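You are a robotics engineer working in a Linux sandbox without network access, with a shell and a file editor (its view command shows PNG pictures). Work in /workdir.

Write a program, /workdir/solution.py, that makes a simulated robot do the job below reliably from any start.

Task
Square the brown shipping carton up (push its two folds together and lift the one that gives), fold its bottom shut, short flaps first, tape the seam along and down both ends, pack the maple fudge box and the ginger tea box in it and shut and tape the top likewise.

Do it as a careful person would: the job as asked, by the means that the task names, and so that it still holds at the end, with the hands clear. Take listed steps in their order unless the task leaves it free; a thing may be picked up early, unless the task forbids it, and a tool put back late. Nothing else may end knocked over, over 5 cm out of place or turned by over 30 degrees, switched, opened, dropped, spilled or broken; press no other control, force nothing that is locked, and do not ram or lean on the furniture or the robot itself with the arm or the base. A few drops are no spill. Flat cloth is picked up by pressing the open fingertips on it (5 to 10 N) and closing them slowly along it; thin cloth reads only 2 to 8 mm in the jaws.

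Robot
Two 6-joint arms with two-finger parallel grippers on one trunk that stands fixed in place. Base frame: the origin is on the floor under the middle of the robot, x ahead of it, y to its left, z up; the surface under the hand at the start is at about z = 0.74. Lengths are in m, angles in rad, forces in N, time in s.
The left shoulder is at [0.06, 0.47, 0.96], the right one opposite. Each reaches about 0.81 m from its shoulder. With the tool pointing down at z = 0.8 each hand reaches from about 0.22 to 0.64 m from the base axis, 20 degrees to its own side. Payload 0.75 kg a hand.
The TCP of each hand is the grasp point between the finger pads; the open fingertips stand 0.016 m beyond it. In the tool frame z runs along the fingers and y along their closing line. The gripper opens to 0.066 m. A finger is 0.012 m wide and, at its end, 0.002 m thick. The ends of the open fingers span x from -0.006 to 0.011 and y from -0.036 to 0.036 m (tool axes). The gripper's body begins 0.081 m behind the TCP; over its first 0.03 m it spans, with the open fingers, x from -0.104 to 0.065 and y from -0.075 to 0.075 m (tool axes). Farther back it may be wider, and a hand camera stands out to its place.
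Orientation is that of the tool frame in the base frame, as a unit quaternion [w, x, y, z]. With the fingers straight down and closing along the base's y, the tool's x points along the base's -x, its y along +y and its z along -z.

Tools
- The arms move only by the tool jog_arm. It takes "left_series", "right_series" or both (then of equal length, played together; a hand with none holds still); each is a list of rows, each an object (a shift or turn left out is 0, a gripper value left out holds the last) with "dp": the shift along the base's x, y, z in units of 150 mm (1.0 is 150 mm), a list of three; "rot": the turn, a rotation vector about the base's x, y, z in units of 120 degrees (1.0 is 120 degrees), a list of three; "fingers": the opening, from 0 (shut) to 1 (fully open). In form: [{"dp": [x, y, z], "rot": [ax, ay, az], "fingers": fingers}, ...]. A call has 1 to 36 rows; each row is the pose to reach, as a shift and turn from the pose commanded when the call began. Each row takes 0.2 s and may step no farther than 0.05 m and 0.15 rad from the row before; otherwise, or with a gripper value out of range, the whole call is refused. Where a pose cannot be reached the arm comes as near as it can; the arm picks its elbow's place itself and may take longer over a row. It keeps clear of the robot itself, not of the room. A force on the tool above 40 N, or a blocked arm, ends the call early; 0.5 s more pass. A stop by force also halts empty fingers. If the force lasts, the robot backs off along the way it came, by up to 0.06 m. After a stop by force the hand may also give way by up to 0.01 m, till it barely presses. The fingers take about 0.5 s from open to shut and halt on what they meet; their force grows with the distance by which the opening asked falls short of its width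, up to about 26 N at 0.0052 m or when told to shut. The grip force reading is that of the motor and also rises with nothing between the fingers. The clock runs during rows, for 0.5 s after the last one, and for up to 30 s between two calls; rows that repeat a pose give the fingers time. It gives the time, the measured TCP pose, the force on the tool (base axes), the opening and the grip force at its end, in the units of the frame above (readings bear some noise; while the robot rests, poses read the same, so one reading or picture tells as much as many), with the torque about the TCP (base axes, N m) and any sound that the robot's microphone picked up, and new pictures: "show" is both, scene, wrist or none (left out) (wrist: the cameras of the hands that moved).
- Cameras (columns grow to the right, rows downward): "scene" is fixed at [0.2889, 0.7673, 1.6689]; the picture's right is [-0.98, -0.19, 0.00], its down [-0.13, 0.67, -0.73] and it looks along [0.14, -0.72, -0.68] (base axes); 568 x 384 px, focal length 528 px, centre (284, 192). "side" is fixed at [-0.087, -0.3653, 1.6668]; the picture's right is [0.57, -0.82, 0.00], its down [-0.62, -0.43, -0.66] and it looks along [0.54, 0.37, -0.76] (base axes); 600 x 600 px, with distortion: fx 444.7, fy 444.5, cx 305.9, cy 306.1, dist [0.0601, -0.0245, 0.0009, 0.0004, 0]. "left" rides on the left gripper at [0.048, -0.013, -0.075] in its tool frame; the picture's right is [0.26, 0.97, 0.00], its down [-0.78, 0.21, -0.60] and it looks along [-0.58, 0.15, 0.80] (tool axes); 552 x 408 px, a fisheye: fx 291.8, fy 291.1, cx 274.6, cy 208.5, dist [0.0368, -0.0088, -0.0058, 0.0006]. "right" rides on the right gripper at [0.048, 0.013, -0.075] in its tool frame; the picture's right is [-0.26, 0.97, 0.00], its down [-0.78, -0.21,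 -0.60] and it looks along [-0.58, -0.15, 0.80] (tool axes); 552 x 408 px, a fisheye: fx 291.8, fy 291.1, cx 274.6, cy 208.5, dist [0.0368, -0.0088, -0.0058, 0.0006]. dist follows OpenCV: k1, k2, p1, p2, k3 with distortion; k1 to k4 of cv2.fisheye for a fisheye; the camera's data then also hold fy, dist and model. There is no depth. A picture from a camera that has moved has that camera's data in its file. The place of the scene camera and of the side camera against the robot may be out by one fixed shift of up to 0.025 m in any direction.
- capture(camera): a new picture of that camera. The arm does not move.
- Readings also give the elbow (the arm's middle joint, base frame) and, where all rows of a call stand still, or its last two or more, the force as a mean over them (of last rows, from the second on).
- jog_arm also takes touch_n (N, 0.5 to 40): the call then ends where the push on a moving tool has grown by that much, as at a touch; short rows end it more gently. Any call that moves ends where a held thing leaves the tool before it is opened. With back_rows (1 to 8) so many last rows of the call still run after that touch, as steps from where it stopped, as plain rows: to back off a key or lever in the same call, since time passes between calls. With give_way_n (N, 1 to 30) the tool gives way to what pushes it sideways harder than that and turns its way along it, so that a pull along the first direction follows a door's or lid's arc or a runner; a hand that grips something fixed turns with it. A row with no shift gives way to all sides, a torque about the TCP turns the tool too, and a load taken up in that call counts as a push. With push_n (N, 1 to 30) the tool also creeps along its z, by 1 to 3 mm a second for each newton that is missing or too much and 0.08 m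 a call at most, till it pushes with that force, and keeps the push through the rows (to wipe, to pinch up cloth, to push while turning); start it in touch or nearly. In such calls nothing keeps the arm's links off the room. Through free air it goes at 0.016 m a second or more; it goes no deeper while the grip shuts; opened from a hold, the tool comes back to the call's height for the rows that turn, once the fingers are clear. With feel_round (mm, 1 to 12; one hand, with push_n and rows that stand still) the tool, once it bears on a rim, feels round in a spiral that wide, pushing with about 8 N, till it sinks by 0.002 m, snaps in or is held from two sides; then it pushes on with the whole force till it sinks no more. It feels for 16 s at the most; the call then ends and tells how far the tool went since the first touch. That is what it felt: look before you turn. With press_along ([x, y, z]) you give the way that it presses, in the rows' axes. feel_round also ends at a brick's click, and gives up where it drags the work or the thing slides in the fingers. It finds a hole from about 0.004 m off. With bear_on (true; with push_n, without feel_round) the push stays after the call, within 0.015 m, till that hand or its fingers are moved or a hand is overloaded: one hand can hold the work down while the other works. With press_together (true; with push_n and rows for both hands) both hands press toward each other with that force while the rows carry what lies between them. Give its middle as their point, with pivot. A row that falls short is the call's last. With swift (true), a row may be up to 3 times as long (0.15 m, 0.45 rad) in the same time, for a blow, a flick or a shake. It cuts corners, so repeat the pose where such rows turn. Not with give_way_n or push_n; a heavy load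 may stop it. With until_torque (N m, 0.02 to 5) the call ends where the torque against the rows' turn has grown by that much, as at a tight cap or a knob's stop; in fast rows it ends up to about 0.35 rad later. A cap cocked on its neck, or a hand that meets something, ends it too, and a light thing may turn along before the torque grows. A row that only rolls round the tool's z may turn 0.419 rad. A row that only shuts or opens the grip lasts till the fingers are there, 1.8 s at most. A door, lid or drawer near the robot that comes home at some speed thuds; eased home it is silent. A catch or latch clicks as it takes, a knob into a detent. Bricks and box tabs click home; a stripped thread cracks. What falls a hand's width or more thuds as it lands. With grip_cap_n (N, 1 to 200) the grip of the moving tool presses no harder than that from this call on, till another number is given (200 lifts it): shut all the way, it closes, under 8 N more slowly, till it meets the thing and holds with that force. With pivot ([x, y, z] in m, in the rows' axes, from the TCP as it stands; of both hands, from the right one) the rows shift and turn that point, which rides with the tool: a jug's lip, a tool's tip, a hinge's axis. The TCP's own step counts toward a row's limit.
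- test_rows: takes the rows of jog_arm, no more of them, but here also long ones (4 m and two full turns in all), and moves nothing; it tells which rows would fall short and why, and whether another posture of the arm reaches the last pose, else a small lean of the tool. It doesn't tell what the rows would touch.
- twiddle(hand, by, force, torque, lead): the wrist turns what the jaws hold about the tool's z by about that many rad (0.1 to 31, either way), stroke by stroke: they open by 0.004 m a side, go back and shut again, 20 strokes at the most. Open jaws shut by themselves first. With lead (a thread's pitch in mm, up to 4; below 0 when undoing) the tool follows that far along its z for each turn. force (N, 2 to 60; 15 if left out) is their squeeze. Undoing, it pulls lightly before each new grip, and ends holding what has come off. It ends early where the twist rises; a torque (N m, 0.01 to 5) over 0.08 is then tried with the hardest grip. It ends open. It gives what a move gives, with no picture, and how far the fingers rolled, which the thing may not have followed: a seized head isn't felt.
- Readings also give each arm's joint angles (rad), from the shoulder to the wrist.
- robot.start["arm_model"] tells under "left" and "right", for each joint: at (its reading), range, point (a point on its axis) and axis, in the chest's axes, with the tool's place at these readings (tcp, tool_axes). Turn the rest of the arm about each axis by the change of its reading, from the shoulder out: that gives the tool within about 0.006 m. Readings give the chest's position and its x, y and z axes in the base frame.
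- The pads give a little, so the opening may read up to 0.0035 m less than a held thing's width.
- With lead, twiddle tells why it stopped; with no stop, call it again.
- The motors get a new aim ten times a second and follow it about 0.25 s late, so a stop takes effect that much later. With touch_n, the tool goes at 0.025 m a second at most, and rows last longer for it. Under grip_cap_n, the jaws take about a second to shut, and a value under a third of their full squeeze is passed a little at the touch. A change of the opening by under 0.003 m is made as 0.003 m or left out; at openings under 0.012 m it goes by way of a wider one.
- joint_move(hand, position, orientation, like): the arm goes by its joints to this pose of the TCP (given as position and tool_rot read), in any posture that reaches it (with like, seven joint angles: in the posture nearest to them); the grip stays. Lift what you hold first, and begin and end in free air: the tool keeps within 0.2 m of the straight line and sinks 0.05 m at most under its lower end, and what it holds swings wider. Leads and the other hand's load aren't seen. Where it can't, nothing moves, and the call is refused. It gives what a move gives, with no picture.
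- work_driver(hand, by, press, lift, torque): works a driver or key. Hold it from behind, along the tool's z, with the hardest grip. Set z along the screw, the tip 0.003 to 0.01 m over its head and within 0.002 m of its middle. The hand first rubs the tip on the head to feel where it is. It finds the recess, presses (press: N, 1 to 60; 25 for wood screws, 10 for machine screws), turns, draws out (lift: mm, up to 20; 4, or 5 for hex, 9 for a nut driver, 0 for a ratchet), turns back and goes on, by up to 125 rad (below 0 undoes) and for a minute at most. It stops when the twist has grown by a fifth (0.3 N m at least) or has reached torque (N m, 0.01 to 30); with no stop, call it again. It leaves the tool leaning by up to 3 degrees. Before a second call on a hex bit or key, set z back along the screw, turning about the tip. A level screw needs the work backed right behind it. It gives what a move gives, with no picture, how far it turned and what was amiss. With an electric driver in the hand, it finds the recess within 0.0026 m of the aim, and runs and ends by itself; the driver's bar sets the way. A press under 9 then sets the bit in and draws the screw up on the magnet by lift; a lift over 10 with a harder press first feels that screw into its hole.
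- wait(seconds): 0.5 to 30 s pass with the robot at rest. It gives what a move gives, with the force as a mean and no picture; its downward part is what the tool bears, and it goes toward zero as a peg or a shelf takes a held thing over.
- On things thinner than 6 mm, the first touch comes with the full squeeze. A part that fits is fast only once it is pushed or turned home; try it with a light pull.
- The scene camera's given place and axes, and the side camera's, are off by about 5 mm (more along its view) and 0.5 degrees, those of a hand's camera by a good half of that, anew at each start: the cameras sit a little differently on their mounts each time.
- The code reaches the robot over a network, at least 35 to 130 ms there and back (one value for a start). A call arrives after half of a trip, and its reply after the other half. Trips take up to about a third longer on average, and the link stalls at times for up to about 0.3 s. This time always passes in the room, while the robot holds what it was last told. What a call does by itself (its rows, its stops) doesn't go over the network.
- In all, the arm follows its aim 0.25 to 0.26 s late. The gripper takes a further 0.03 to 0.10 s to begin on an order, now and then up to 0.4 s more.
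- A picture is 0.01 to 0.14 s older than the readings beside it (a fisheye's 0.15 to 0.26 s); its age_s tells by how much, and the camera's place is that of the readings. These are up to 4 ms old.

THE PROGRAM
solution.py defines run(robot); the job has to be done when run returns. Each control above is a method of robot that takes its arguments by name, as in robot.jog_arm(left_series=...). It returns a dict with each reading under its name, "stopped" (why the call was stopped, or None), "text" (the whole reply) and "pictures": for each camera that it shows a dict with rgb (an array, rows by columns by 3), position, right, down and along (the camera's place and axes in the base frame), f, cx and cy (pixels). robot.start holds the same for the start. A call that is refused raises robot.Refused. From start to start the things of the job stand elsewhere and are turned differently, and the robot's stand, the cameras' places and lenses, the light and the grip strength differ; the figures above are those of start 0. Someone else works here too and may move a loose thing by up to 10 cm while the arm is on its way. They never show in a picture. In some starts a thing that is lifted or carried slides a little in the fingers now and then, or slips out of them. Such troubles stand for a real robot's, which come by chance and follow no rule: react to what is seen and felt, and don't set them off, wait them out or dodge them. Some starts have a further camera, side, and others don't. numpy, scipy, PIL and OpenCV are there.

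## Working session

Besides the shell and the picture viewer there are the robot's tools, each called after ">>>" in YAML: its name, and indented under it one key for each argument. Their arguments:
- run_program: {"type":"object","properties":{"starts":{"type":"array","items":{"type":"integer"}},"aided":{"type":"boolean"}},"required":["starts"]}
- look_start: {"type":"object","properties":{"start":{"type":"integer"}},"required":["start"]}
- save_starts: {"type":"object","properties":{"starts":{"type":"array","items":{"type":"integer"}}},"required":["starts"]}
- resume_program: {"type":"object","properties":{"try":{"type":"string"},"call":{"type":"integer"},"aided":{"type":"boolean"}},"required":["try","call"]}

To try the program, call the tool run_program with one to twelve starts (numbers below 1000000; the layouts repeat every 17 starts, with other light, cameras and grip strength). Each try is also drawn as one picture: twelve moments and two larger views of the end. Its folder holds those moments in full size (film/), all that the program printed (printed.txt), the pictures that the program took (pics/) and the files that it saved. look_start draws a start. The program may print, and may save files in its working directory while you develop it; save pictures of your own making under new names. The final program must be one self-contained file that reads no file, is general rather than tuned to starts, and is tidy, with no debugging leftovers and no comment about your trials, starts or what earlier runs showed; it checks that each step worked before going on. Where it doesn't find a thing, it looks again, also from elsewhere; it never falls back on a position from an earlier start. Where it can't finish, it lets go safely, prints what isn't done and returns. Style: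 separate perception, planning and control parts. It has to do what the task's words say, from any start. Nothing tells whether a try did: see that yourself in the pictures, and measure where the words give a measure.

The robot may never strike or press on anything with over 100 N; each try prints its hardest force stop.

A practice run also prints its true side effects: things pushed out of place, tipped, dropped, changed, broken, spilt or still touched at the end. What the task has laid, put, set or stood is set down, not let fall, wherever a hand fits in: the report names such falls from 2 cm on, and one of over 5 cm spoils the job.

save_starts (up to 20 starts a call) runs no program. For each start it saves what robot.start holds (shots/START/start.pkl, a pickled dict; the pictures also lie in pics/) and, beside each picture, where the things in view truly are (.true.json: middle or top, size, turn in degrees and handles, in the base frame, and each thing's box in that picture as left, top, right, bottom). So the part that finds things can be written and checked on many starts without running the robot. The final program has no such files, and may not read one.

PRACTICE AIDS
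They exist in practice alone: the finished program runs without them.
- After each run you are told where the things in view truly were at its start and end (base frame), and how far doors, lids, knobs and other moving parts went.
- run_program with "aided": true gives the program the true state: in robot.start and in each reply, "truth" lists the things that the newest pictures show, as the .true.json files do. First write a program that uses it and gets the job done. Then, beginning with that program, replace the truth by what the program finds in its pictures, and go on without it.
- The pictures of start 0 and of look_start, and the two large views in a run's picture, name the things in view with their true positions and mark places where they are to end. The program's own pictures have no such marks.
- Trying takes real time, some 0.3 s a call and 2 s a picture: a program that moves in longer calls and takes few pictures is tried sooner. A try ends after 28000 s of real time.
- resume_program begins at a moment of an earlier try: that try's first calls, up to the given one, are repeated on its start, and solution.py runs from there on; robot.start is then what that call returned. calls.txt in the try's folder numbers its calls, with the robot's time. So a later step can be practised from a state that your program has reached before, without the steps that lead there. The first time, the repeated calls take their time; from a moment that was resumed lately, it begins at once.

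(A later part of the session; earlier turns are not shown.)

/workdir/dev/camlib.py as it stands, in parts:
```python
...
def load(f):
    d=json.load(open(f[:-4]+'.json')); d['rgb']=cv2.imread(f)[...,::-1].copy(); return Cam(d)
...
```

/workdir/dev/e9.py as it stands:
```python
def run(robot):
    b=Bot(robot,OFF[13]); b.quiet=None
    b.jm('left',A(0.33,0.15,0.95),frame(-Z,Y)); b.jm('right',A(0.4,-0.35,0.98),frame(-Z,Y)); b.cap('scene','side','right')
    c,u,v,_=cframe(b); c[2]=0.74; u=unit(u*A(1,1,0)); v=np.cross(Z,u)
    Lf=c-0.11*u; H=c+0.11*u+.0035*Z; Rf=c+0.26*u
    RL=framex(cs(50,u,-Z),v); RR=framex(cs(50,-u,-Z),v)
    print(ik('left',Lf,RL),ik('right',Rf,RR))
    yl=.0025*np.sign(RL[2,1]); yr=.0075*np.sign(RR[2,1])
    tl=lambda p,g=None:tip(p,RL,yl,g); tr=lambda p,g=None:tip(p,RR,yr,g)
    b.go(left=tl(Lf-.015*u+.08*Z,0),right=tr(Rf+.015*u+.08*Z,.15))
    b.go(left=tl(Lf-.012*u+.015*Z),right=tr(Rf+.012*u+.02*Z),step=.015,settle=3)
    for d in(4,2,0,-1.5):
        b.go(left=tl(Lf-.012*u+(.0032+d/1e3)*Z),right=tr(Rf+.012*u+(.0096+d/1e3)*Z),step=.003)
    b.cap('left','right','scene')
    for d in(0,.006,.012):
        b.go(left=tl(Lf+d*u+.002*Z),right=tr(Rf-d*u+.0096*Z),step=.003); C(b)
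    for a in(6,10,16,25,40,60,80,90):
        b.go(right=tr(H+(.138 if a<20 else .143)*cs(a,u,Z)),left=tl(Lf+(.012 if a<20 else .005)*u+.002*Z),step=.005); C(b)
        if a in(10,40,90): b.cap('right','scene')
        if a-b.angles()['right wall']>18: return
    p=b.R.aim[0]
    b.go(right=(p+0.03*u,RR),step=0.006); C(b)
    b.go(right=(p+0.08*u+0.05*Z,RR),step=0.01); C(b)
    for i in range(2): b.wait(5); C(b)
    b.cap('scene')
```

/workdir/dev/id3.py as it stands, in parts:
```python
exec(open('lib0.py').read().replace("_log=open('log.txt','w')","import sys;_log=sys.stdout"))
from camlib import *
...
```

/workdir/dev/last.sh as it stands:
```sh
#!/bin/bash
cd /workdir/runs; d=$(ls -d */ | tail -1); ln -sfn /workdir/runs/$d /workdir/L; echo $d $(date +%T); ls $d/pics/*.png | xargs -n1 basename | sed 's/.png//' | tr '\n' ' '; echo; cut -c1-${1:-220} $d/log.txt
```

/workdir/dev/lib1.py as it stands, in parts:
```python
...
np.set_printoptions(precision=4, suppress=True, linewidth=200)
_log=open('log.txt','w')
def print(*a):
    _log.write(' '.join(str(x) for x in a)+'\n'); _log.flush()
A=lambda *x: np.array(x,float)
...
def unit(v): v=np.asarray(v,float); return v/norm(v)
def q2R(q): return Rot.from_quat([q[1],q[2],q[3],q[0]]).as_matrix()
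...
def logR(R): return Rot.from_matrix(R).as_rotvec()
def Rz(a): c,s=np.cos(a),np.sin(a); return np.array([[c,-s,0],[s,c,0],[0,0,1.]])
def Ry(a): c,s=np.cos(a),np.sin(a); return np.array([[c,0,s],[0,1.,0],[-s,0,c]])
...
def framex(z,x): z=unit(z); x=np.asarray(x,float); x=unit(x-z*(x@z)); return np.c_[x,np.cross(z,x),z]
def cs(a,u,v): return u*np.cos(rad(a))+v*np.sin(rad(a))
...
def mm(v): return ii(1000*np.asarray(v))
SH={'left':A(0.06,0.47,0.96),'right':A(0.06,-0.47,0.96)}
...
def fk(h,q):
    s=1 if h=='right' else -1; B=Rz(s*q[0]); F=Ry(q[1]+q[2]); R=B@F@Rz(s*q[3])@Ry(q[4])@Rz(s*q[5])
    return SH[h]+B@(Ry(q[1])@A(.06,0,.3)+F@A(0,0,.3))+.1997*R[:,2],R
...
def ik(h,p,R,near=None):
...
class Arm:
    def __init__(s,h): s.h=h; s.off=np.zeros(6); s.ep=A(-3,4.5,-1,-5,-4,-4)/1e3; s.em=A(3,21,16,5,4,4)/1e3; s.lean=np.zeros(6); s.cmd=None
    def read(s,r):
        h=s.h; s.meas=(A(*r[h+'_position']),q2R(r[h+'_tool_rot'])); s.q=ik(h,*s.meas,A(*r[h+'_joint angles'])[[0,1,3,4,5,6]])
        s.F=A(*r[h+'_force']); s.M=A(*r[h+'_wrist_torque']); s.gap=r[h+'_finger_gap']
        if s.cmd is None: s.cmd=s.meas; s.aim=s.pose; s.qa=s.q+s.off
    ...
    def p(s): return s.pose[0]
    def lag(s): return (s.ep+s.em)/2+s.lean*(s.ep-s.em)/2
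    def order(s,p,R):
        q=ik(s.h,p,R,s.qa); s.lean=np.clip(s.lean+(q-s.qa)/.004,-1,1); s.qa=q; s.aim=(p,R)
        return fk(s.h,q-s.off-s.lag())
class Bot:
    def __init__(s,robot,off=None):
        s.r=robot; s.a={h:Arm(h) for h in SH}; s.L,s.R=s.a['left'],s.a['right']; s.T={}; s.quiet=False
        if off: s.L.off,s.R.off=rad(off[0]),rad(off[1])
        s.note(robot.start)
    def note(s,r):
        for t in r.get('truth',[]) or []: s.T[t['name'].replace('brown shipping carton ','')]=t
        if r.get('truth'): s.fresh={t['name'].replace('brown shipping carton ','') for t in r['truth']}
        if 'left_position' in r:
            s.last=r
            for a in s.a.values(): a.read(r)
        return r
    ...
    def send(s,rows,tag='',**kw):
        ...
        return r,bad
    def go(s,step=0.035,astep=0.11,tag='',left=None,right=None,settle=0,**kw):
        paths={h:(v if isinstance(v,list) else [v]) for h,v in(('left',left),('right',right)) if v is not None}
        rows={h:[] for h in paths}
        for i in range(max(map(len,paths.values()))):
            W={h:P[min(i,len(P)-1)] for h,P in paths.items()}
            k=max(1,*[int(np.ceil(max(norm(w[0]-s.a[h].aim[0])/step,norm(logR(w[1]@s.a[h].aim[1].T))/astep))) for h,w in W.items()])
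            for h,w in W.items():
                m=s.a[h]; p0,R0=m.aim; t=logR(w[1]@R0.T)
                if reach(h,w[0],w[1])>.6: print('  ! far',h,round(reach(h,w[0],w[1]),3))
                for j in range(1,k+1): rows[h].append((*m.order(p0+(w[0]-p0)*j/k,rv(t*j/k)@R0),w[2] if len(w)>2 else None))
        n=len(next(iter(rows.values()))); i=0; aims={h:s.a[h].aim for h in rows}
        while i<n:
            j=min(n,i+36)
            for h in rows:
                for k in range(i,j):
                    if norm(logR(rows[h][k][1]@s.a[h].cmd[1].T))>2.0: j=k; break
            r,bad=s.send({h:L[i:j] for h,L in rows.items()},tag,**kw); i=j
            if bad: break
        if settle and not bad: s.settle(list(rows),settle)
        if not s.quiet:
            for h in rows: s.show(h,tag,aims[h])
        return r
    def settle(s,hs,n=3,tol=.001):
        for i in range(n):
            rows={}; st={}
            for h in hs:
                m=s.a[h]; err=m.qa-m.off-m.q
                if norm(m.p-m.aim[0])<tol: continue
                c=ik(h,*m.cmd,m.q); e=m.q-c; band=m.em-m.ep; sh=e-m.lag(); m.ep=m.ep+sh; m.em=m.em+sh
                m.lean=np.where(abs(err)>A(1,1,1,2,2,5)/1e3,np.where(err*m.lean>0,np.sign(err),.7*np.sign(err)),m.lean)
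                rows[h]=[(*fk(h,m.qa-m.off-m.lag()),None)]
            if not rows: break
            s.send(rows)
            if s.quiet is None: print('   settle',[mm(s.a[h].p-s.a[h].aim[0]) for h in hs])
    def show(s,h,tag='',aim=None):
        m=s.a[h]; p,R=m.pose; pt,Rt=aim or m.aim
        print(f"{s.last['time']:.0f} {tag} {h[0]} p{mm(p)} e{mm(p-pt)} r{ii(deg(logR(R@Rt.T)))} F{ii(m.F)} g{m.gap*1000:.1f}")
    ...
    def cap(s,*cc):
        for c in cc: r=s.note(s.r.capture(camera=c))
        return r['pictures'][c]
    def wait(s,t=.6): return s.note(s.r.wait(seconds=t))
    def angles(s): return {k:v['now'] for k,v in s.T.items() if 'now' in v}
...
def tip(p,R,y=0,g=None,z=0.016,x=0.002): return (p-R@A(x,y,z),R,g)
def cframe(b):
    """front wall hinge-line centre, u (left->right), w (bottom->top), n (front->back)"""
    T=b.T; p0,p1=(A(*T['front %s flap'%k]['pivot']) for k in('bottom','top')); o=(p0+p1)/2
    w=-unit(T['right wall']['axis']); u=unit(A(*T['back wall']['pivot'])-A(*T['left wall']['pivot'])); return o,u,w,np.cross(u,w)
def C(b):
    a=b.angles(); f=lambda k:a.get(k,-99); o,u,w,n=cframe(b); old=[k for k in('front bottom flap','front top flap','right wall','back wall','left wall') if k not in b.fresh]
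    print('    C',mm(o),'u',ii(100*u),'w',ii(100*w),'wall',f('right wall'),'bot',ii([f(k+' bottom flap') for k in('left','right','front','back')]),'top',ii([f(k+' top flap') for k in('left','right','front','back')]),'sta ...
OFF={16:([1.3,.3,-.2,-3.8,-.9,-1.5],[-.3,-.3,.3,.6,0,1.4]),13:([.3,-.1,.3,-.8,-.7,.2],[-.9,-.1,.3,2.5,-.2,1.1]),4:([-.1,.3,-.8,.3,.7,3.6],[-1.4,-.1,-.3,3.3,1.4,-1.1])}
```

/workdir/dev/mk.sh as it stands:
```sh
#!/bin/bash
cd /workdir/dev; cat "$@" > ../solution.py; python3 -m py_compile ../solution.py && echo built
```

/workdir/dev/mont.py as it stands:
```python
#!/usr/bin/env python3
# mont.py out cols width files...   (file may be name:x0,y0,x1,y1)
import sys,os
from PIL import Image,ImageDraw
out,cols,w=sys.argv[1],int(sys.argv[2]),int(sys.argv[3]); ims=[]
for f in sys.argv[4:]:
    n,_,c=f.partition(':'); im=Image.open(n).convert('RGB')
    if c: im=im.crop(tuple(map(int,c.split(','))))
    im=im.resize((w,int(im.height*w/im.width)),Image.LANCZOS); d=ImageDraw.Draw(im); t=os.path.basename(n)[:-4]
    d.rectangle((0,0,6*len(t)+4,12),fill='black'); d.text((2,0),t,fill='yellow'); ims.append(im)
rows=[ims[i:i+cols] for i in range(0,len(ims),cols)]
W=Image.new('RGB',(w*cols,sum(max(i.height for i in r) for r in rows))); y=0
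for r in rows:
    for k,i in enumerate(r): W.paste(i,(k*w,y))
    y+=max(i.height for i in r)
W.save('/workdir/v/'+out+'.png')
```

>>> run_program:
  starts: [7]
  aided: true

```text
start 7: the program ran to its end; ended at 94 s after 80 calls; force stops 0; side effects: none; picture: runs/013_start7/film.png
truly, at the start (base frame, m): maple fudge box middle [0.53, 0.206, 0.78], turned -15.0 degrees; brown shipping carton inside top [0.383, -0.198, 0.818], turned -78.0 degrees; ginger tea box middle [0.5, 0.092, 0.779], turned -15.0 degrees; brown shipping carton left bottom flap middle [0.336, -0.171, 0.748], turned to 0.0 degrees (shut 90.0, open 0.0); brown shipping carton front bottom flap middle [0.34, -0.207, 0.742], turned to 0.0 degrees (shut 90.0, open 0.0); brown shipping carton left wall middle [0.42, -0.154, 0.748], turned to 2.0 degrees (shut 90.0, open 0.0); brown shipping carton back bottom flap middle [0.37, -0.353, 0.751], turned to 0.0 degrees (shut 90.0, open 0.0); brown shipping carton left top flap middle [0.503, -0.137, 0.748], turned to 0.0 degrees (shut 90.0, open 0.0); brown shipping carton front top flap middle [0.514, -0.171, 0.742], turned to 0.0 degrees (shut 90.0, open 0.0); brown shipping carton back wall middle [0.457, -0.335, 0.751], turned to 178.0 degrees (shut 90.0, open 0.0); brown shipping carton back top flap middle [0.544, -0.317, 0.751], turned to 0.0 degrees (shut 90.0, open 0.0)
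truly, at the end (base frame, m): maple fudge box middle [0.53, 0.206, 0.78], turned -15.0 degrees; brown shipping carton inside top [0.383, -0.198, 0.818], turned -78.0 degrees; ginger tea box middle [0.5, 0.092, 0.779], turned -15.0 degrees; brown shipping carton left wall middle [0.42, -0.154, 0.748], turned to 2.0 degrees (shut 90.0, open 0.0); brown shipping carton left bottom flap middle [0.336, -0.171, 0.748], turned to 0.0 degrees (shut 90.0, open 0.0); brown shipping carton left top flap middle [0.503, -0.137, 0.748], turned to 0.0 degrees (shut 90.0, open 0.0); brown shipping carton back bottom flap middle [0.37, -0.353, 0.751], turned to 0.0 degrees (shut 90.0, open 0.0); brown shipping carton front bottom flap middle [0.34, -0.207, 0.742], turned to 0.0 degrees (shut 90.0, open 0.0); brown shipping carton front top flap middle [0.514, -0.171, 0.742], turned to 0.0 degrees (shut 90.0, open 0.0); treat tray middle [0.514, 0.146, 0.745], turned -15.0 degrees; brown shipping carton back wall middle [0.457, -0.335, 0.751], turned to 178.0 degrees (shut 90.0, open 0.0); brown shipping carton back top flap middle [0.544, -0.317, 0.751], turned to 0.0 degrees (shut 90.0, open 0.0); red tape gun middle [0.48, -0.607, 0.769], turned -6.0 degrees
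truly, parts that move: brown shipping carton left bottom flap turns from 90 (shut) to 0 (open) degrees: 0 at the start, 0 to 0 on the way, 0 at the end; brown shipping carton front bottom flap turns from 90 (shut) to 0 (open) degrees: 0 at the start, 0 to 0 on the way, 0 at the end; brown shipping carton left wall turns from 90 (shut) to 0 (open) degrees: 2 at the start, 2 to 2 on the way, 2 at the end; brown shipping carton back bottom flap turns from 90 (shut) to 0 (open) degrees: 0 at the start, 0 to 0 on the way, 0 at the end; brown shipping carton left top flap turns from 90 (shut) to 0 (open) degrees: 0 at the start, 0 to 0 on the way, 0 at the end; brown shipping carton front top flap turns from 90 (shut) to 0 (open) degrees: 0 at the start, 0 to 0 on the way, 0 at the end; brown shipping carton back wall turns from 90 (shut) to 0 (open) degrees: 178 at the start, 178 to 178 on the way, 178 at the end; brown shipping carton back top flap turns from 90 (shut) to 0 (open) degrees: 0 at the start, 0 to 0 on the way, 0 at the end
```

```bash
cd /workdir; dev/last.sh; python3 -c "
import pickle,numpy as np
D=pickle.load(open('L/id.pkl','rb')); n=len(D)//2
f=lambda v:''.join('%4d'%round(x*1000) for x in v)
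for a,b in zip(D[:n],D[n:]): print('%6s'%a[0],'|'.join(f(d[2][i]-d[1][i]) for d,i in((a,0),(a,1),(b,0))))
"
```

```text
013_start7/ 12:21:09
000_left 000_right 000_scene 000_side 
2 jm l p(330,150,948) e(0,0,-1) r(0,0,0) F(2,-2,0) g66.0
4 jm r p(549,-373,848) e(-1,-3,-2) r(0,0,0) F(-2,0,1) g66.0
49 jm l p(399,0,899) e(-1,0,-1) r(0,0,0) F(-3,4,-1) g66.0
51 jm r p(301,-300,951) e(1,1,1) r(0,0,0) F(2,1,0) g66.0
     0   -4  22   3   3   0  -5|  -2  10  -3 -10   8   4|  -2   8  10   5   3  -1
  30x1    1   6  16  -9  -2   7|   0   5  15  -9  -2   1|   2   2  23  -6  -8   2
     w   -1   6  15  -1  -2   2|   0   6  13  -9  -1   2|   2   4  20  -3  -6   0
   3x1   -3   5  17  -4  -3   2|  -3   7  14  -6  -2  -3|  -1   5  15  -6  -3   1
     w   -2   5  17  -7  -4   5|  -3   7  13  -6  -1  -2|  -1  10   5  -5   8   2
   3x1   -2   9  12 -11  -3   5|  -4   4  17  -6  -5  -7|  -3   5  11   1   4  -3
     w   -2   9  11 -11  -3   5|  -3   4  17  -6  -5  -7|  -4   6   9   3   6  -4
  -4x1    1  13   6  -2   4   8|   1   9  11  -3   1  -1|   0  11   5   6  10   2
  -4x1    3  17   4   1   2  -2|   1  13   6  -4   7   3|   4  14   1   6   9   6
  -4x1    0  21   3   8   5  -7|   2  17   2  -3   3   5|   2  17   4   5   4  -3
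  -4x1    2  25   6   7  -2  -4|   4  20   0  -5   4   7|   2  22   1   9   8  -4
  -4x1    0  25   5   9  -3  -4|   1  24  -3  -3   7   5|   4  27  -2   5   6   3
  -4x1    2  26   1  -3   2   1|   4  29   2  -4  -1   3|   2  30   1   6   2   3
  -4x1    4  28  -1   0   6   6|   1  32   3  -1   1  -5|   2  34  -1   9   6  -7
  -4x1    3  24   4   0   3   5|   0  35   1  -3   2   1|   5  38  -5   0   9  -2
  -4x1    3  25   2   4   4   3|  -1  39  -3  -1   5   3|   3  40  -6   4  10  -1
   4x1   -1  20   7  -3  -1   5|  -5  35   2  -5   0  -4|  -1  37  -1   0   8  -5
   4x1   -3  16  10  -3  -4   5|  -4  30   6  -8  -4  -1|  -4  32   9  -3  -5  -5
   4x1    1  13  12  -6  -5  10|  -2  26  10  -5  -8  -3|  -4  28  11   0  -2  -6
   4x1    1   8   7 -13   6  11|  -1  20  13  -7  -4  -1|  -1  24   3  -3   6  -2
   4x1    0   4  12  -4  -1  11|  -2  17  16  -8  -3   0|  -4  19   6   3   3  -1
   4x1   -2   2  14  -2   2   3|  -5  14  18  -3  -3  -3|  -2  15  11  -1  -2   0
   4x1    2   5  13  -9   2  11|  -4  10  20  -5  -5  -4|  -3  12  13  -1  -3  -3
   4x1    0   3  18  -2  -4   6|  -6   7  15  -7  -2  -3|  -3   7  16   2  -2  -1
   4x1    1   2  16  -4  -3   6|  -6   5  18  -3  -7  -5|  -4   4  19   0  -6  -4
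 -40x1    1  21   4   9   3  -1|  -3  35  -1  -2   3   6|  -1  39   4   1   3   8
     w    2  19   5   1   4   1|  -3  34   0  -4   3   8|  -1  38   4  -1   3   7
     W    2  18   6   1   4   0|  -3  32   2  -3   1   7|   0  36   5  -3   3   9
  40x1    1   2  15  -6  -1   3|   2  15   0 -11   4   4|   5   3  25  -6  -9   0
     w    2   2  15  -9  -2   7|   1  17  -4  -9   6   4|   5   4  23  -4  -7   1
     W    1   2  13  -5  -1   3|   1  18  -6 -10   7   5|   5   5  20  -4  -6   1
 -5x10    6  27  -1   0   8   1|   2  42  -8  -5   8   6|   4  36   1   3   8   4
     w    6  26  -1   0   8   1|   2  41  -8  -5   8   6|   3  34   6   4   4   3
  5x10   -5   4  15  -1  -4  -1|  -1   4  17  -7  -9   1|  -2   7   9  -2   2   2
     w   -4   5  14  -1  -3  -1|  -1   5  16  -7  -9   2|  -2   7  10   1   1   1
 -50x3    5  22   4   4   4   6|   1  36  -3   0   6   2|  -3  39 -10  10  13   1
     w    4  22   4   3   5   4|   0  35   1   1   5  -1|  -2  38  -8   6  12   2
  50x3    2   8  10  -7   0   1|   1   3  15 -10  -1  -2|   1   3  18  -6  -1  -1
     w    1   9   8  -4   0   0|   0   4  13  -7   0  -1|   1   4  15  -6   0  -1
```

```bash
cd /workdir/dev && cat > id5.py <<'E'
exec(open('lib1.py').read().replace("_log=open('log.txt','w')","import sys;_log=sys.stdout"))
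rows=[];E=[]
for s in (16,13,4):
    D,S,F,T=pickle.load(open(f'../runs/010_start{s}/id.pkl','rb'))
    for h in SH:
        prev=None
        for P,r in D:
            q=A(*r[h+'_joint angles'])[[0,1,3,4,5,6]]; p,R=fk(h,q); E.append(np.r_[A(*r[h+'_position'])-p,logR(q2R(r[h+'_tool_rot'])@R.T)])
            c=ik(h,*P[h])
            if prev is not None: rows.append((s,h,q,q-c,q-prev))
            prev=q
    for h,r,pic in S[:3]:
        q=A(*r[h+'_joint angles'])[[0,1,3,4,5,6]]; p,R=fk(h,q); print(R.T@(A(*pic['position'])-p),logR(R.T@np.c_[pic['right'],pic['down'],pic['along']]))
print(np.mean(E,0)*1e3,np.std(E,0)*1e3)
def feats(h,q):
    s=1 if h=='right' else -1; p,R=fk(h,q); rd=A(np.cos(s*q[0]),np.sin(s*q[0]),0); F=Rz(s*q[0])@Ry(q[1]+q[2]); M=np.cross(R[:,2],-Z)
    a=0.06*np.cos(q[1])+0.3*np.sin(q[1]); f=0.3*np.sin(q[1]+q[2]); t=.2*R[:,2]@rd
    return [[1],[1,a,f,t],[1,f,t],[1,.2*s*M@F[:,2]],[1,.2*M@(F@Rz(s*q[3]))[:,1]],[1]]
for j in range(6):
    for sg in(1,-1):
        L=[(feats(h,q)[j],e[j],s,h) for s,h,q,e,d in rows if d[j]*sg>.008]; Xf=np.array([l[0] for l in L]); y=np.array([l[1] for l in L])*1e3
        k=np.linalg.lstsq(Xf,y,rcond=None)[0]; res=y-Xf@k; print(j,sg,len(L),k.round(1),res.std().round(1),[round(float(np.mean([x for x,l in zip(res,L) if l[2:]==(s,h)])),1) for s in(16,13,4) for h in SH])
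E
python3 id5.py
```

```text
[ 0.0497 -0.0124 -0.0743] [-0.5452 -0.4182  1.2639]
[ 0.0496 -0.0132 -0.0744] [-0.5447 -0.4188  1.2646]
[ 0.0494 -0.0133 -0.0737] [-0.544  -0.4168  1.2636]
[ 0.0482 -0.0127 -0.0734] [-0.5434 -0.417   1.262 ]
[ 0.0482 -0.0135 -0.074 ] [-0.5445 -0.4196  1.2623]
[ 0.0478 -0.0131 -0.074 ] [-0.5441 -0.4175  1.2629]
[ 0.0493 -0.0118 -0.0742] [-0.5445 -0.4173  1.2609]
[ 0.0491 -0.0131 -0.0745] [-0.5435 -0.4196  1.2631]
[ 0.0493 -0.014  -0.0743] [-0.544  -0.4192  1.2642]
[-0.2806  0.0529 -0.0089  0.0451 -0.5694  0.0689] [0.2337 0.3237 0.3425 1.2194 1.1898 1.3603]
0 1 163 [-2.7] 2.6 [-0.8, 1.1, -0.5, -0.3, -0.8, 1.5]
0 -1 178 [3.] 3.2 [-0.2, 0.4, -2.1, 1.8, -0.6, 0.3]
1 1 149 [ 11.1  22.7 -31.3   3.4] 2.7 [-0.6, 1.4, -0.5, 0.2, -0.5, 0.5]
1 -1 173 [-14.4  78.3 113.7  29.2] 5.9 [-0.8, 0.5, -1.0, 0.2, -0.2, 0.8]
2 1 198 [-25.2  85.9  27.9] 6.2 [1.2, -1.7, 1.0, -1.8, 1.7, -0.4]
2 -1 165 [-11.7  93.    2.9] 4.0 [0.6, -0.5, -0.1, 0.7, 0.1, -0.9]
3 1 195 [-3.6 54.2] 3.2 [0.8, -0.7, 0.9, -0.8, 0.1, -0.5]
3 -1 148 [ 1.8 74.4] 3.3 [-0.2, 0.4, 0.7, -0.5, 0.0, -0.4]
4 1 177 [-4.  31.3] 3.5 [-0.5, 0.1, -0.4, 1.1, -0.5, 0.2]
4 -1 195 [ 3.7 14.3] 4.2 [-0.8, 0.4, 0.2, -0.3, 0.0, 0.4]
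5 1 181 [-3.5] 4.2 [-1.3, 1.1, -0.5, 0.6, -1.0, 0.9]
5 -1 192 [3.4] 4.6 [-0.9, 0.3, -2.5, 1.2, -0.6, 2.0]
```

```bash
cd /workdir/dev && python3 - <<'E'
s=open('lib1.py').read()
s=s.replace("s.ep=A(-3,4.5,-1,-5,-4,-4)/1e3; s.em=A(3,21,16,5,4,4)/1e3; ","s.trim=np.zeros(3); ")
s=s.replace("    def lag(s): return (s.ep+s.em)/2+s.lean*(s.ep-s.em)/2\n",'''    def lag(s):
        q=s.qa; sg=1 if s.h=='right' else -1; F=Ry(q[1]+q[2]); G=F@Rz(sg*q[3]); z=.2*(G@Ry(q[4]))[:,2]; M=np.cross(z,-Z)
        a=.06*np.cos(q[1])+.3*np.sin(q[1]); f=.3*F[0,2]; m3=65*M@F[:,2]; m4=22*M@G[:,1]
        ep=A(-2.5,4.5,0,m3-3.5,m4-4,-3.5); em=A(2.5,70*a+66*f+27*z[0],55*f+4*z[0],m3+3.5,m4+4,3.5)
        return ((ep+em)/2+s.lean*(ep-em)/2)/1e3
''')
s=s.replace("q=ik(s.h,p,R,s.qa); s.lean=np.clip(s.lean+(q-s.qa)/.004,-1,1)","q=ik(s.h,p+s.trim,R,s.qa); s.lean=np.clip(s.lean+(q-s.qa)/.002,-1,1)")
i=s.index("    def settle"); j=s.index("    def show")
s=s[:i]+'''    def settle(s,hs,n=3,tol=.0015):
        for i in range(n):
            rows={}
            for h in hs:
                m=s.a[h]; e=m.aim[0]-m.p
                if norm(e)<tol: continue
                m.trim=np.clip(m.trim+.8*e,-.015,.015); rows[h]=[(*m.order(*m.aim),None)]
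            if not rows: break
            s.send(rows)
            if s.quiet is None: print('   settle',[mm(s.a[h].p-s.a[h].aim[0]) for h in hs])
'''+s[j:]
s=s.replace("step=0.035,astep=0.11","step=0.026,astep=0.1")
open('lib1.py','w').write(s)
s=open('e9.py').read()
s=s.replace("RL=framex(cs(50,u,-Z),v)","RL=framex(cs(60,u,-Z),v)").replace(".0032+d",".0025+d").replace("+.002*Z","+.001*Z")
open('e9.py','w').write(s)
E
./mk.sh lib1.py e9.py
```

```text
built
```

>>> run_program:
  starts: [13]
  aided: true

```text
start 13: the program ran to its end; ended at 28 s after 27 calls; force stops 0; side effects: parcel is still touched; parcel right is still touched; parcel back is still touched; picture: runs/014_start13/film.png
truly, at the start (base frame, m): maple fudge box middle [0.535, 0.144, 0.78], turned -147.0 degrees; brown shipping carton inside top [0.386, -0.143, 0.818], turned -59.0 degrees; ginger tea box middle [0.471, 0.242, 0.779], turned -147.0 degrees; brown shipping carton left bottom flap middle [0.334, -0.134, 0.748], turned to 0.0 degrees (shut 90.0, open 0.0); brown shipping carton front bottom flap middle [0.348, -0.166, 0.742], turned to 0.0 degrees (shut 90.0, open 0.0); brown shipping carton left wall middle [0.407, -0.09, 0.748], turned to 2.0 degrees (shut 90.0, open 0.0); brown shipping carton left top flap middle [0.48, -0.047, 0.748], turned to 0.0 degrees (shut 90.0, open 0.0); brown shipping carton back bottom flap middle [0.425, -0.295, 0.751], turned to 0.0 degrees (shut 90.0, open 0.0); brown shipping carton front top flap middle [0.501, -0.075, 0.742], turned to 0.0 degrees (shut 90.0, open 0.0); brown shipping carton back wall middle [0.502, -0.249, 0.751], turned to 178.0 degrees (shut 90.0, open 0.0); brown shipping carton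 right bottom flap middle [0.447, -0.323, 0.744], turned to -0.0 degrees (shut 90.0, open 0.0)
truly, at the end (base frame, m): brown shipping carton middle [0.424, -0.122, 0.758], turned -60.0 degrees; maple fudge box middle [0.535, 0.144, 0.78], turned -147.0 degrees; brown shipping carton inside top [0.38, -0.134, 0.834], turned -60.0 degrees; ginger tea box middle [0.471, 0.242, 0.779], turned -147.0 degrees; brown shipping carton left wall middle [0.406, -0.091, 0.76], turned to 2.0 degrees (shut 90.0, open 0.0); brown shipping carton right wall middle [0.516, -0.28, 0.789], turned to 2.0 degrees (shut 90.0, open 0.0); brown shipping carton left bottom flap middle [0.333, -0.134, 0.759], turned to 0.0 degrees (shut 90.0, open 0.0); brown shipping carton left top flap middle [0.48, -0.048, 0.76], turned to 0.0 degrees (shut 90.0, open 0.0); brown shipping carton right bottom flap middle [0.442, -0.323, 0.789], turned to -0.0 degrees (shut 90.0, open 0.0); brown shipping carton back wall middle [0.498, -0.249, 0.79], turned to 178.0 degrees (shut 90.0, open 0.0); brown shipping carton right top flap middle [0.589, -0.237, 0.789], turned to -0.0 degrees (shut 90.0, open 0.0); brown shipping carton front bottom flap middle [0.347, -0.167, 0.758], turned to 0.0 degrees (shut 90.0, open 0.0); brown shipping carton front top flap middle [0.501, -0.077, 0.758], turned to 0.0 degrees (shut 90.0, open 0.0); brown shipping carton back bottom flap middle [0.421, -0.294, 0.79], turned to 0.0 degrees (shut 90.0, open 0.0); brown shipping carton back top flap middle [0.575, -0.204, 0.79], turned to 0.0 degrees (shut 90.0, open 0.0); red tape gun middle [0.491, -0.559, 0.769], turned -16.0 degrees
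truly, parts that move: brown shipping carton left bottom flap turns from 90 (shut) to 0 (open) degrees: 0 at the start, 0 to 0 on the way, 0 at the end; brown shipping carton front bottom flap turns from 90 (shut) to 0 (open) degrees: 0 at the start, 0 to 0 on the way, 0 at the end; brown shipping carton left wall turns from 90 (shut) to 0 (open) degrees: 2 at the start, 2 to 2 on the way, 2 at the end; brown shipping carton left top flap turns from 90 (shut) to 0 (open) degrees: 0 at the start, 0 to 0 on the way, 0 at the end; brown shipping carton back bottom flap turns from 90 (shut) to 0 (open) degrees: 0 at the start, 0 to 0 on the way, 0 at the end; brown shipping carton front top flap turns from 90 (shut) to 0 (open) degrees: 0 at the start, 0 to 0 on the way, 0 at the end; brown shipping carton back wall turns from 90 (shut) to 0 (open) degrees: 178 at the start, 178 to 178 on the way, 178 at the end; brown shipping carton right bottom flap turns from 90 (shut) to 0 (open) degrees: -0 at the start, -0 to -0 on the way, -0 at the end
```

```bash
/workdir/dev/last.sh
```

```text
014_start13/ 12:32:41
000_left 000_right 000_scene 000_side 003_scene 004_side 005_right 018_left 019_right 020_scene 027_right 028_scene 
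3 jm l p(329,149,950) e(-1,-1,0) r(0,0,0) F(0,0,1) g65.9
4 jm r p(401,-351,980) e(1,-1,0) r(0,0,0) F(3,2,1) g65.9
[ 1.0121  0.8375  1.4778  0.0293  0.3029 -1.6139] [0.0303 1.1431 0.9014 0.5969 1.501  2.4625]
11  l p(352,-6,832) e(-1,0,-1) r(0,0,0) F(-2,2,0) g0.0
11  r p(574,-370,825) e(2,0,-2) r(0,0,0) F(-6,0,1) g9.7
   settle ['(1,1,-2)', '(1,0,-1)']
   settle ['(0,0,1)', '(1,0,-1)']
   settle ['(0,0,1)', '(-1,0,-2)']
15  l p(355,-8,769) e(0,0,1) r(0,0,0) F(1,0,-2) g0.0
15  r p(571,-368,765) e(-1,0,-2) r(0,0,0) F(7,0,-2) g9.7
16  l p(355,-10,763) e(1,-2,4) r(0,0,0) F(0,1,2) g0.0
16  r p(569,-368,760) e(-2,0,-1) r(0,0,0) F(-5,0,1) g9.7
17  l p(355,-9,760) e(1,-2,3) r(0,0,0) F(-2,0,1) g0.0
17  r p(569,-368,757) e(-2,0,-2) r(0,0,0) F(-5,0,2) g9.7
18  l p(355,-9,758) e(0,-1,2) r(0,0,0) F(-2,2,2) g0.0
18  r p(570,-368,756) e(-1,0,-1) r(0,0,0) F(-5,0,2) g9.7
19  l p(355,-9,756) e(0,-1,3) r(0,0,0) F(-2,2,2) g0.0
19  r p(570,-368,756) e(-1,0,1) r(0,0,0) F(-9,0,5) g9.2
21  l p(360,-18,756) e(-1,0,2) r(0,0,0) F(-2,3,1) g0.0
21  r p(565,-358,757) e(0,0,0) r(0,0,0) F(6,0,-2) g9.7
    C (424,-120,742) u (52,-86,0) w (86,51,0) wall 2.0 bot (0,0,0,0) top (0,0,0,0) 
22  l p(363,-22,755) e(-1,1,1) r(1,0,0) F(-5,7,5) g0.0
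22  r p(564,-361,757) e(2,-9,0) r(0,0,-1) F(8,-3,-2) g9.2
    C (426,-124,742) u (51,-86,0) w (86,51,0) wall 2.0 bot (0,0,0,0) top (0,0,0,0) 
23  l p(365,-26,755) e(-2,2,1) r(1,0,0) F(-6,11,7) g0.0
23  r p(564,-366,757) e(5,-18,0) r(0,-1,-2) F(9,-5,-3) g9.0
    C (428,-128,742) u (50,-86,0) w (86,50,0) wall 2.0 bot (0,0,0,0) top (0,0,0,0) 
24  l p(365,-26,755) e(-2,2,1) r(1,0,0) F(-6,10,6) g0.0
24  r p(563,-366,766) e(5,-20,0) r(0,-1,-2) F(10,-5,-2) g9.0
    C (428,-128,744) u (50,-87,2) w (86,50,0) wall 2.0 bot (0,0,0,0) top (0,0,0,0) 
25  l p(365,-26,755) e(-2,2,1) r(1,0,0) F(-6,10,6) g0.0
25  r p(563,-366,775) e(5,-21,0) r(0,-1,-2) F(9,-4,-3) g9.0
    C (428,-128,747) u (50,-86,5) w (87,50,0) wall 2.0 bot (0,0,0,0) top (0,0,0,0) 
26  l p(365,-26,755) e(-2,2,1) r(1,0,0) F(-6,10,5) g0.0
26  r p(561,-366,790) e(5,-23,1) r(0,-1,-2) F(8,-5,-3) g9.0
    C (427,-128,752) u (50,-86,9) w (87,50,0) wall 2.0 bot (0,0,0,0) top (0,0,0,0) 
28  l p(362,-21,755) e(-2,1,1) r(1,0,0) F(0,0,0) g0.0
28  r p(558,-357,812) e(4,-17,0) r(0,0,-2) F(9,-3,-2) g9.2
    C (424,-122,758) u (50,-85,15) w (86,50,0) wall 2.0 bot (0,0,0,0) top (0,0,0,0) 
```

```bash
cd /workdir/dev && python3 - <<'E'
s=open('lib1.py').read()
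s=s.replace("class Bot:\n",'''class Counted:
    def __init__(s,r,b): s.__dict__.update(r=r,b=b)
    def __getattr__(s,k):
        f=getattr(s.r,k)
        def g(**kw): s.b.dump(); r=f(**kw); s.b.n+=1; return r
        return g
class Bot:
    def dump(s):
        pickle.dump((s.n,{h:(m.cmd,m.trim) for h,m in s.a.items()},s.T,s.V),s.f); s.f.flush()
''')
s=s.replace("def __init__(s,robot,off=None):\n        s.r=robot;","def __init__(s,robot,off=None,res=None):\n        s.r=Counted(robot,s); s.n=0; s.V={}; s.f=open('state.pkl','wb');")
s=s.replace("        s.note(robot.start)\n",'''        if res:
            f=open('/workdir/runs/%s/state.pkl'%res[0],'rb')
            while s.n<res[1]: s.n,st,s.T,s.V=pickle.load(f)
        s.note(robot.start)
        if res:
            for h,m in s.a.items():
                m.cmd,m.trim=st[h]; c=ik(h,*m.cmd,m.q); m.qa=c+m.off; m.lean=np.clip((c+m.lag()-m.q)/.003,-1,1); m.qa=c+m.off+m.lag(); p,R=fk(h,m.qa); m.aim=(p-m.trim,R)
        import atexit; atexit.register(s.dump)
''')
open('lib1.py','w').write(s)
s=open('e9.py').read()
i=s.index("    for d in(0,.006"); j=s.index("    p=b.R.aim[0]")
s=s[:i]+'''    for d,a in((0,2),(.012,2),(.025,4),(.035,4),(.045,5),(.055,5),(.065,5)):
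        b.go(left=tl(Lf+d*.2*u+.001*Z),right=tr(H+.15*cs(a,u,Z)-d*u),step=.004); C(b)
        if b.angles()['right wall']>8: break
    b.cap('left','right','scene')
    for a in(25,40,60,80,90):
        if a<b.angles()['right wall']: continue
        b.go(right=tr(H+.14*cs(a,u,Z)),left=tl(Lf+.003*u+.001*Z),step=.005); C(b)
        if a in(40,90): b.cap('right','scene')
        if a-b.angles()['right wall']>22: return
'''+s[j:]
s=s.replace("for d in(4,2,0,-1.5)","for d in(-1,)").replace("b.quiet=None","b.quiet=True").replace("    for d,a in","    b.quiet=False\n    for d,a in")
open('e9.py','w').write(s)
E
./mk.sh lib1.py e9.py; cd ..; python3 dev/mont.py a 2 552 L/pics/018_left.png L/pics/019_right.png L/pics/027_right.png L/pics/028_scene.png
```

```text
built
```

View /workdir/v/a.png

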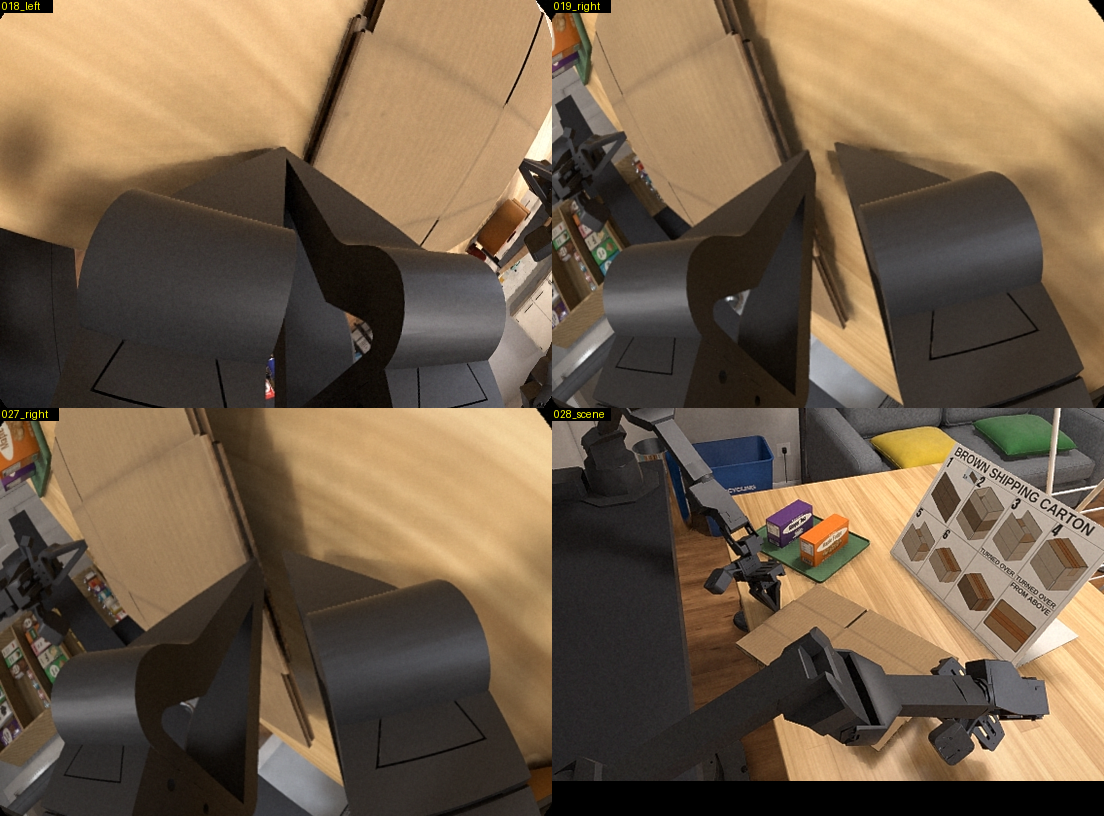

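>>> run_program:
  starts: [13]
  aided: true

```text
start 13: the program ran to its end; ended at 32 s after 29 calls; force stops 0; side effects: parcel is still touched; parcel back is still touched; parcel left is still touched; picture: runs/015_start13/film.png
truly, at the start (base frame, m): maple fudge box middle [0.535, 0.144, 0.78], turned -147.0 degrees; brown shipping carton inside top [0.386, -0.143, 0.818], turned -59.0 degrees; ginger tea box middle [0.471, 0.242, 0.779], turned -147.0 degrees; brown shipping carton left bottom flap middle [0.334, -0.134, 0.748], turned to 0.0 degrees (shut 90.0, open 0.0); brown shipping carton front bottom flap middle [0.348, -0.166, 0.742], turned to 0.0 degrees (shut 90.0, open 0.0); brown shipping carton left wall middle [0.407, -0.09, 0.748], turned to 2.0 degrees (shut 90.0, open 0.0); brown shipping carton left top flap middle [0.48, -0.047, 0.748], turned to 0.0 degrees (shut 90.0, open 0.0); brown shipping carton back bottom flap middle [0.425, -0.295, 0.751], turned to 0.0 degrees (shut 90.0, open 0.0); brown shipping carton front top flap middle [0.501, -0.075, 0.742], turned to 0.0 degrees (shut 90.0, open 0.0); brown shipping carton back wall middle [0.502, -0.249, 0.751], turned to 178.0 degrees (shut 90.0, open 0.0); brown shipping carton right bottom flap middle [0.447, -0.323, 0.744], turned to -0.0 degrees (shut 90.0, open 0.0)
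truly, at the end (base frame, m): brown shipping carton middle [0.422, -0.121, 0.763], turned -60.0 degrees; maple fudge box middle [0.535, 0.144, 0.78], turned -147.0 degrees; brown shipping carton inside top [0.376, -0.13, 0.838], turned -60.0 degrees; ginger tea box middle [0.471, 0.242, 0.779], turned -147.0 degrees; brown shipping carton left wall middle [0.402, -0.088, 0.77], turned to 8.2 degrees (shut 90.0, open 0.0); brown shipping carton right wall middle [0.512, -0.275, 0.809], turned to 8.2 degrees (shut 90.0, open 0.0); brown shipping carton left bottom flap middle [0.329, -0.13, 0.77], turned to 0.0 degrees (shut 90.0, open 0.0); brown shipping carton left top flap middle [0.476, -0.045, 0.77], turned to 0.0 degrees (shut 90.0, open 0.0); brown shipping carton right bottom flap middle [0.438, -0.318, 0.809], turned to -0.0 degrees (shut 90.0, open 0.0); brown shipping carton back wall middle [0.493, -0.242, 0.816], turned to 171.8 degrees (shut 90.0, open 0.0); brown shipping carton right top flap middle [0.585, -0.233, 0.808], turned to -0.0 degrees (shut 90.0, open 0.0); brown shipping carton front bottom flap middle [0.345, -0.165, 0.763], turned to 0.2 degrees (shut 90.0, open 0.0); brown shipping carton front top flap middle [0.498, -0.076, 0.763], turned to 0.0 degrees (shut 90.0, open 0.0); brown shipping carton back bottom flap middle [0.416, -0.287, 0.816], turned to 0.0 degrees (shut 90.0, open 0.0); brown shipping carton back top flap middle [0.569, -0.198, 0.816], turned to 0.0 degrees (shut 90.0, open 0.0); red tape gun middle [0.491, -0.559, 0.769], turned -16.0 degrees
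truly, parts that move: brown shipping carton left bottom flap turns from 90 (shut) to 0 (open) degrees: 0 at the start, 0 to 0 on the way, 0 at the end; brown shipping carton front bottom flap turns from 90 (shut) to 0 (open) degrees: 0 at the start, 0 to 0.2 on the way, 0.2 at the end; brown shipping carton left wall turns from 90 (shut) to 0 (open) degrees: 2 at the start, 2 to 9.4 on the way, 8.2 at the end; brown shipping carton left top flap turns from 90 (shut) to 0 (open) degrees: 0 at the start, 0 to 0 on the way, 0 at the end; brown shipping carton back bottom flap turns from 90 (shut) to 0 (open) degrees: 0 at the start, 0 to 0 on the way, 0 at the end; brown shipping carton front top flap turns from 90 (shut) to 0 (open) degrees: 0 at the start, 0 to 0 on the way, 0 at the end; brown shipping carton back wall turns from 90 (shut) to 0 (open) degrees: 178 at the start, 170.6 to 178 on the way, 171.8 at the end; brown shipping carton right bottom flap turns from 90 (shut) to 0 (open) degrees: -0 at the start, -0 to -0 on the way, -0 at the end
```

```bash
/workdir/dev/last.sh
```

```text
015_start13/ 12:35:03
000_left 000_right 000_scene 000_side 003_scene 004_side 005_right 015_left 016_right 017_scene 026_left 027_right 028_scene 032_right 033_scene 
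[ 1.0121  0.8375  1.4778  0.0293  0.3029 -1.6139] [0.0303 1.1431 0.9014 0.5969 1.501  2.4625]
18  l p(361,-18,755) e(0,1,1) r(0,0,0) F(-2,4,2) g0.0
18  r p(565,-357,756) e(0,0,0) r(0,0,0) F(7,0,-2) g9.7
    C (424,-120,742) u (52,-86,0) w (86,51,0) wall 2.0 bot (0,0,0,0) top (0,0,0,0) 
20  l p(361,-18,755) e(-1,2,1) r(0,0,0) F(-5,8,5) g0.0
20  r p(562,-358,757) e(3,-11,1) r(0,0,-1) F(9,-3,-2) g9.2
    C (424,-120,742) u (51,-86,0) w (86,51,0) wall 2.0 bot (0,0,0,0) top (0,0,0,0) 
21  l p(362,-19,755) e(-2,3,1) r(1,0,0) F(-6,11,8) g0.0
21  r p(559,-359,762) e(7,-23,1) r(-1,-1,-2) F(10,-7,-2) g8.8
    C (424,-122,743) u (50,-87,1) w (87,50,0) wall 2.0 bot (0,0,0,0) top (0,0,0,0) 
22  l p(363,-20,755) e(-2,4,1) r(1,0,0) F(-11,16,13) g0.0
22  r p(558,-361,762) e(11,-34,1) r(-1,-1,-3) F(11,-10,-3) g8.4
    C (424,-122,743) u (50,-87,1) w (87,50,0) wall 2.5 bot (0,0,0,0) top (0,0,0,0) 
24  l p(363,-21,755) e(-3,5,1) r(1,1,1) F(-11,18,15) g0.0
24  r p(556,-362,767) e(15,-43,3) r(-1,-2,-4) F(11,-12,-1) g8.2
    C (424,-123,742) u (49,-87,0) w (87,49,0) wall 5.5 bot (0,0,0,0) top (0,0,0,0) 
25  l p(363,-22,755) e(-3,5,2) r(1,0,0) F(-15,23,18) g0.0
25  r p(556,-362,768) e(20,-52,4) r(-2,-2,-6) F(14,-14,-1) g7.8
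    C (424,-124,742) u (50,-87,0) w (87,49,0) wall 6.0 bot (0,0,0,0) top (0,0,0,0) 
26  l p(364,-23,755) e(-3,6,1) r(2,0,0) F(-15,27,20) g0.0
26  r p(556,-363,770) e(25,-61,6) r(-2,-2,-7) F(16,-18,0) g7.3
    C (424,-125,742) u (49,-87,0) w (87,49,0) wall 6.4 bot (0,0,0,0) top (0,0,0,0) 
30  l p(361,-21,755) e(-1,-1,1) r(0,0,-1) F(0,-1,-1) g0.0
30  r p(556,-355,812) e(3,-17,2) r(0,-1,-1) F(1,-3,-1) g9.2
    C (423,-122,752) u (50,-86,9) w (86,50,0) wall 9.4 bot (0,0,0,0) top (0,0,0,0) 
32  l p(361,-21,755) e(-2,0,1) r(0,0,-1) F(0,3,0) g0.0
32  r p(552,-349,843) e(9,-28,2) r(-1,-1,-3) F(9,-7,0) g8.8
    C (422,-120,763) u (49,-85,19) w (86,50,0) wall 8.2 bot (0,0,0,0) top (0,0,0,0) 
```

```bash
cd /workdir/dev && sed -n 17,24p ../L/calls.txt && cat > e11.py <<'E'
def run(robot):
    b=Bot(robot,OFF[13],('015_start13',20))
    c,u,v,_=cframe(b); c[2]=0.74; u=unit(u*A(1,1,0)); v=np.cross(Z,u)
    H=c+0.11*u+.0035*Z; RR=b.R.aim[1]; yr=.0075*np.sign(RR[2,1]); tr=lambda p,g=None:tip(p,RR,yr,g)
    for a,d in((10,45),(15,40),(22,35),(30,30),(45,22),(60,16),(75,12),(90,10),(100,10)):
        b.go(right=tr(H+(.15-a*3e-5)*cs(a,u,Z)-d*u/1e3),step=.005); C(b)
        if a in(45,90): b.cap('right','scene')
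        if a-b.angles()['right wall']>22: return
    p=b.R.aim[0]
    b.go(right=(p+0.03*u,RR),step=0.006); C(b)
    b.go(right=(p+0.06*u,RR),step=0.006); C(b)
    b.go(right=(p+0.1*u+0.03*Z,RR),step=0.01); C(b)
    for i in range(2): b.wait(5); C(b)
    b.cap('scene')
E
./mk.sh lib1.py e11.py
```

```text
17 19.7 s jog_arm
18 21.1 s jog_arm
19 22.3 s jog_arm
20 23.5 s jog_arm
21 24.7 s jog_arm
22 25.9 s jog_arm
23 26.0 s capture
24 26.1 s capture
built
```

>>> resume_program:
  try: "015_start13"
  call: 20
  aided: true

```text
start 13: the program ran to its end; ended at 56 s after 19 calls; force stops 0; side effects: none; picture: runs/016_start13/film.png
truly, at the start (base frame, m): maple fudge box middle [0.535, 0.144, 0.78], turned -147.0 degrees; brown shipping carton inside top [0.386, -0.143, 0.818], turned -59.0 degrees; ginger tea box middle [0.471, 0.242, 0.779], turned -147.0 degrees; brown shipping carton left bottom flap middle [0.334, -0.134, 0.748], turned to 0.0 degrees (shut 90.0, open 0.0); brown shipping carton front bottom flap middle [0.348, -0.166, 0.742], turned to 0.0 degrees (shut 90.0, open 0.0); brown shipping carton left wall middle [0.407, -0.09, 0.748], turned to 2.0 degrees (shut 90.0, open 0.0); brown shipping carton left top flap middle [0.48, -0.047, 0.748], turned to 0.0 degrees (shut 90.0, open 0.0); brown shipping carton back bottom flap middle [0.425, -0.295, 0.751], turned to 0.0 degrees (shut 90.0, open 0.0); brown shipping carton front top flap middle [0.501, -0.075, 0.742], turned to 0.0 degrees (shut 90.0, open 0.0); brown shipping carton back wall middle [0.502, -0.249, 0.751], turned to 178.0 degrees (shut 90.0, open 0.0); brown shipping carton right bottom flap middle [0.447, -0.323, 0.744], turned to -0.0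 degrees (shut 90.0, open 0.0)
truly, at the end (base frame, m): brown shipping carton middle [0.439, -0.16, 0.742], turned -58.0 degrees; maple fudge box middle [0.535, 0.144, 0.78], turned -147.0 degrees; brown shipping carton inside top [0.401, -0.183, 0.818], turned -58.0 degrees; ginger tea box middle [0.471, 0.242, 0.779], turned -147.0 degrees; brown shipping carton left wall middle [0.398, -0.094, 0.811], turned to 63.0 degrees (shut 90.0, open 0.0); brown shipping carton back wall middle [0.474, -0.217, 0.879], turned to 117.0 degrees (shut 90.0, open 0.0); brown shipping carton right wall middle [0.515, -0.283, 0.81], turned to 63.0 degrees (shut 90.0, open 0.0); brown shipping carton left top flap middle [0.47, -0.049, 0.811], turned to -0.0 degrees (shut 90.0, open 0.0); brown shipping carton back bottom flap middle [0.399, -0.264, 0.879], turned to 0.0 degrees (shut 90.0, open 0.0); brown shipping carton left bottom flap middle [0.325, -0.138, 0.811], turned to 0.0 degrees (shut 90.0, open 0.0); brown shipping carton back top flap middle [0.55, -0.17, 0.879], turned to 0.0 degrees (shut 90.0, open 0.0); brown shipping carton right bottom flap middle [0.443, -0.328, 0.81], turned to -0.0 degrees (shut 90.0, open 0.0); brown shipping carton right top flap middle [0.588, -0.238, 0.81], turned to -0.0 degrees (shut 90.0, open 0.0); brown shipping carton front top flap middle [0.514, -0.113, 0.742], turned to 0.5 degrees (shut 90.0, open 0.0); brown shipping carton front bottom flap middle [0.363, -0.206, 0.742], turned to 0.3 degrees (shut 90.0, open 0.0); treat tray middle [0.501, 0.196, 0.745], turned -147.0 degrees
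truly, parts that move: brown shipping carton left bottom flap turns from 90 (shut) to 0 (open) degrees: 0 at the start, 0 to 0 on the way, 0 at the end; brown shipping carton front bottom flap turns from 90 (shut) to 0 (open) degrees: 0 at the start, 0 to 0.4 on the way, 0.3 at the end; brown shipping carton left wall turns from 90 (shut) to 0 (open) degrees: 2 at the start, 2 to 120.5 on the way, 63 at the end; brown shipping carton left top flap turns from 90 (shut) to 0 (open) degrees: 0 at the start, 0 to 0 on the way, -0 at the end; brown shipping carton back bottom flap turns from 90 (shut) to 0 (open) degrees: 0 at the start, 0 to 0 on the way, 0 at the end; brown shipping carton front top flap turns from 90 (shut) to 0 (open) degrees: 0 at the start, 0 to 0.6 on the way, 0.5 at the end; brown shipping carton back wall turns from 90 (shut) to 0 (open) degrees: 178 at the start, 59.5 to 178 on the way, 117 at the end; brown shipping carton right bottom flap turns from 90 (shut) to 0 (open) degrees: -0 at the start, -0 to -0 on the way, -0 at the end
```

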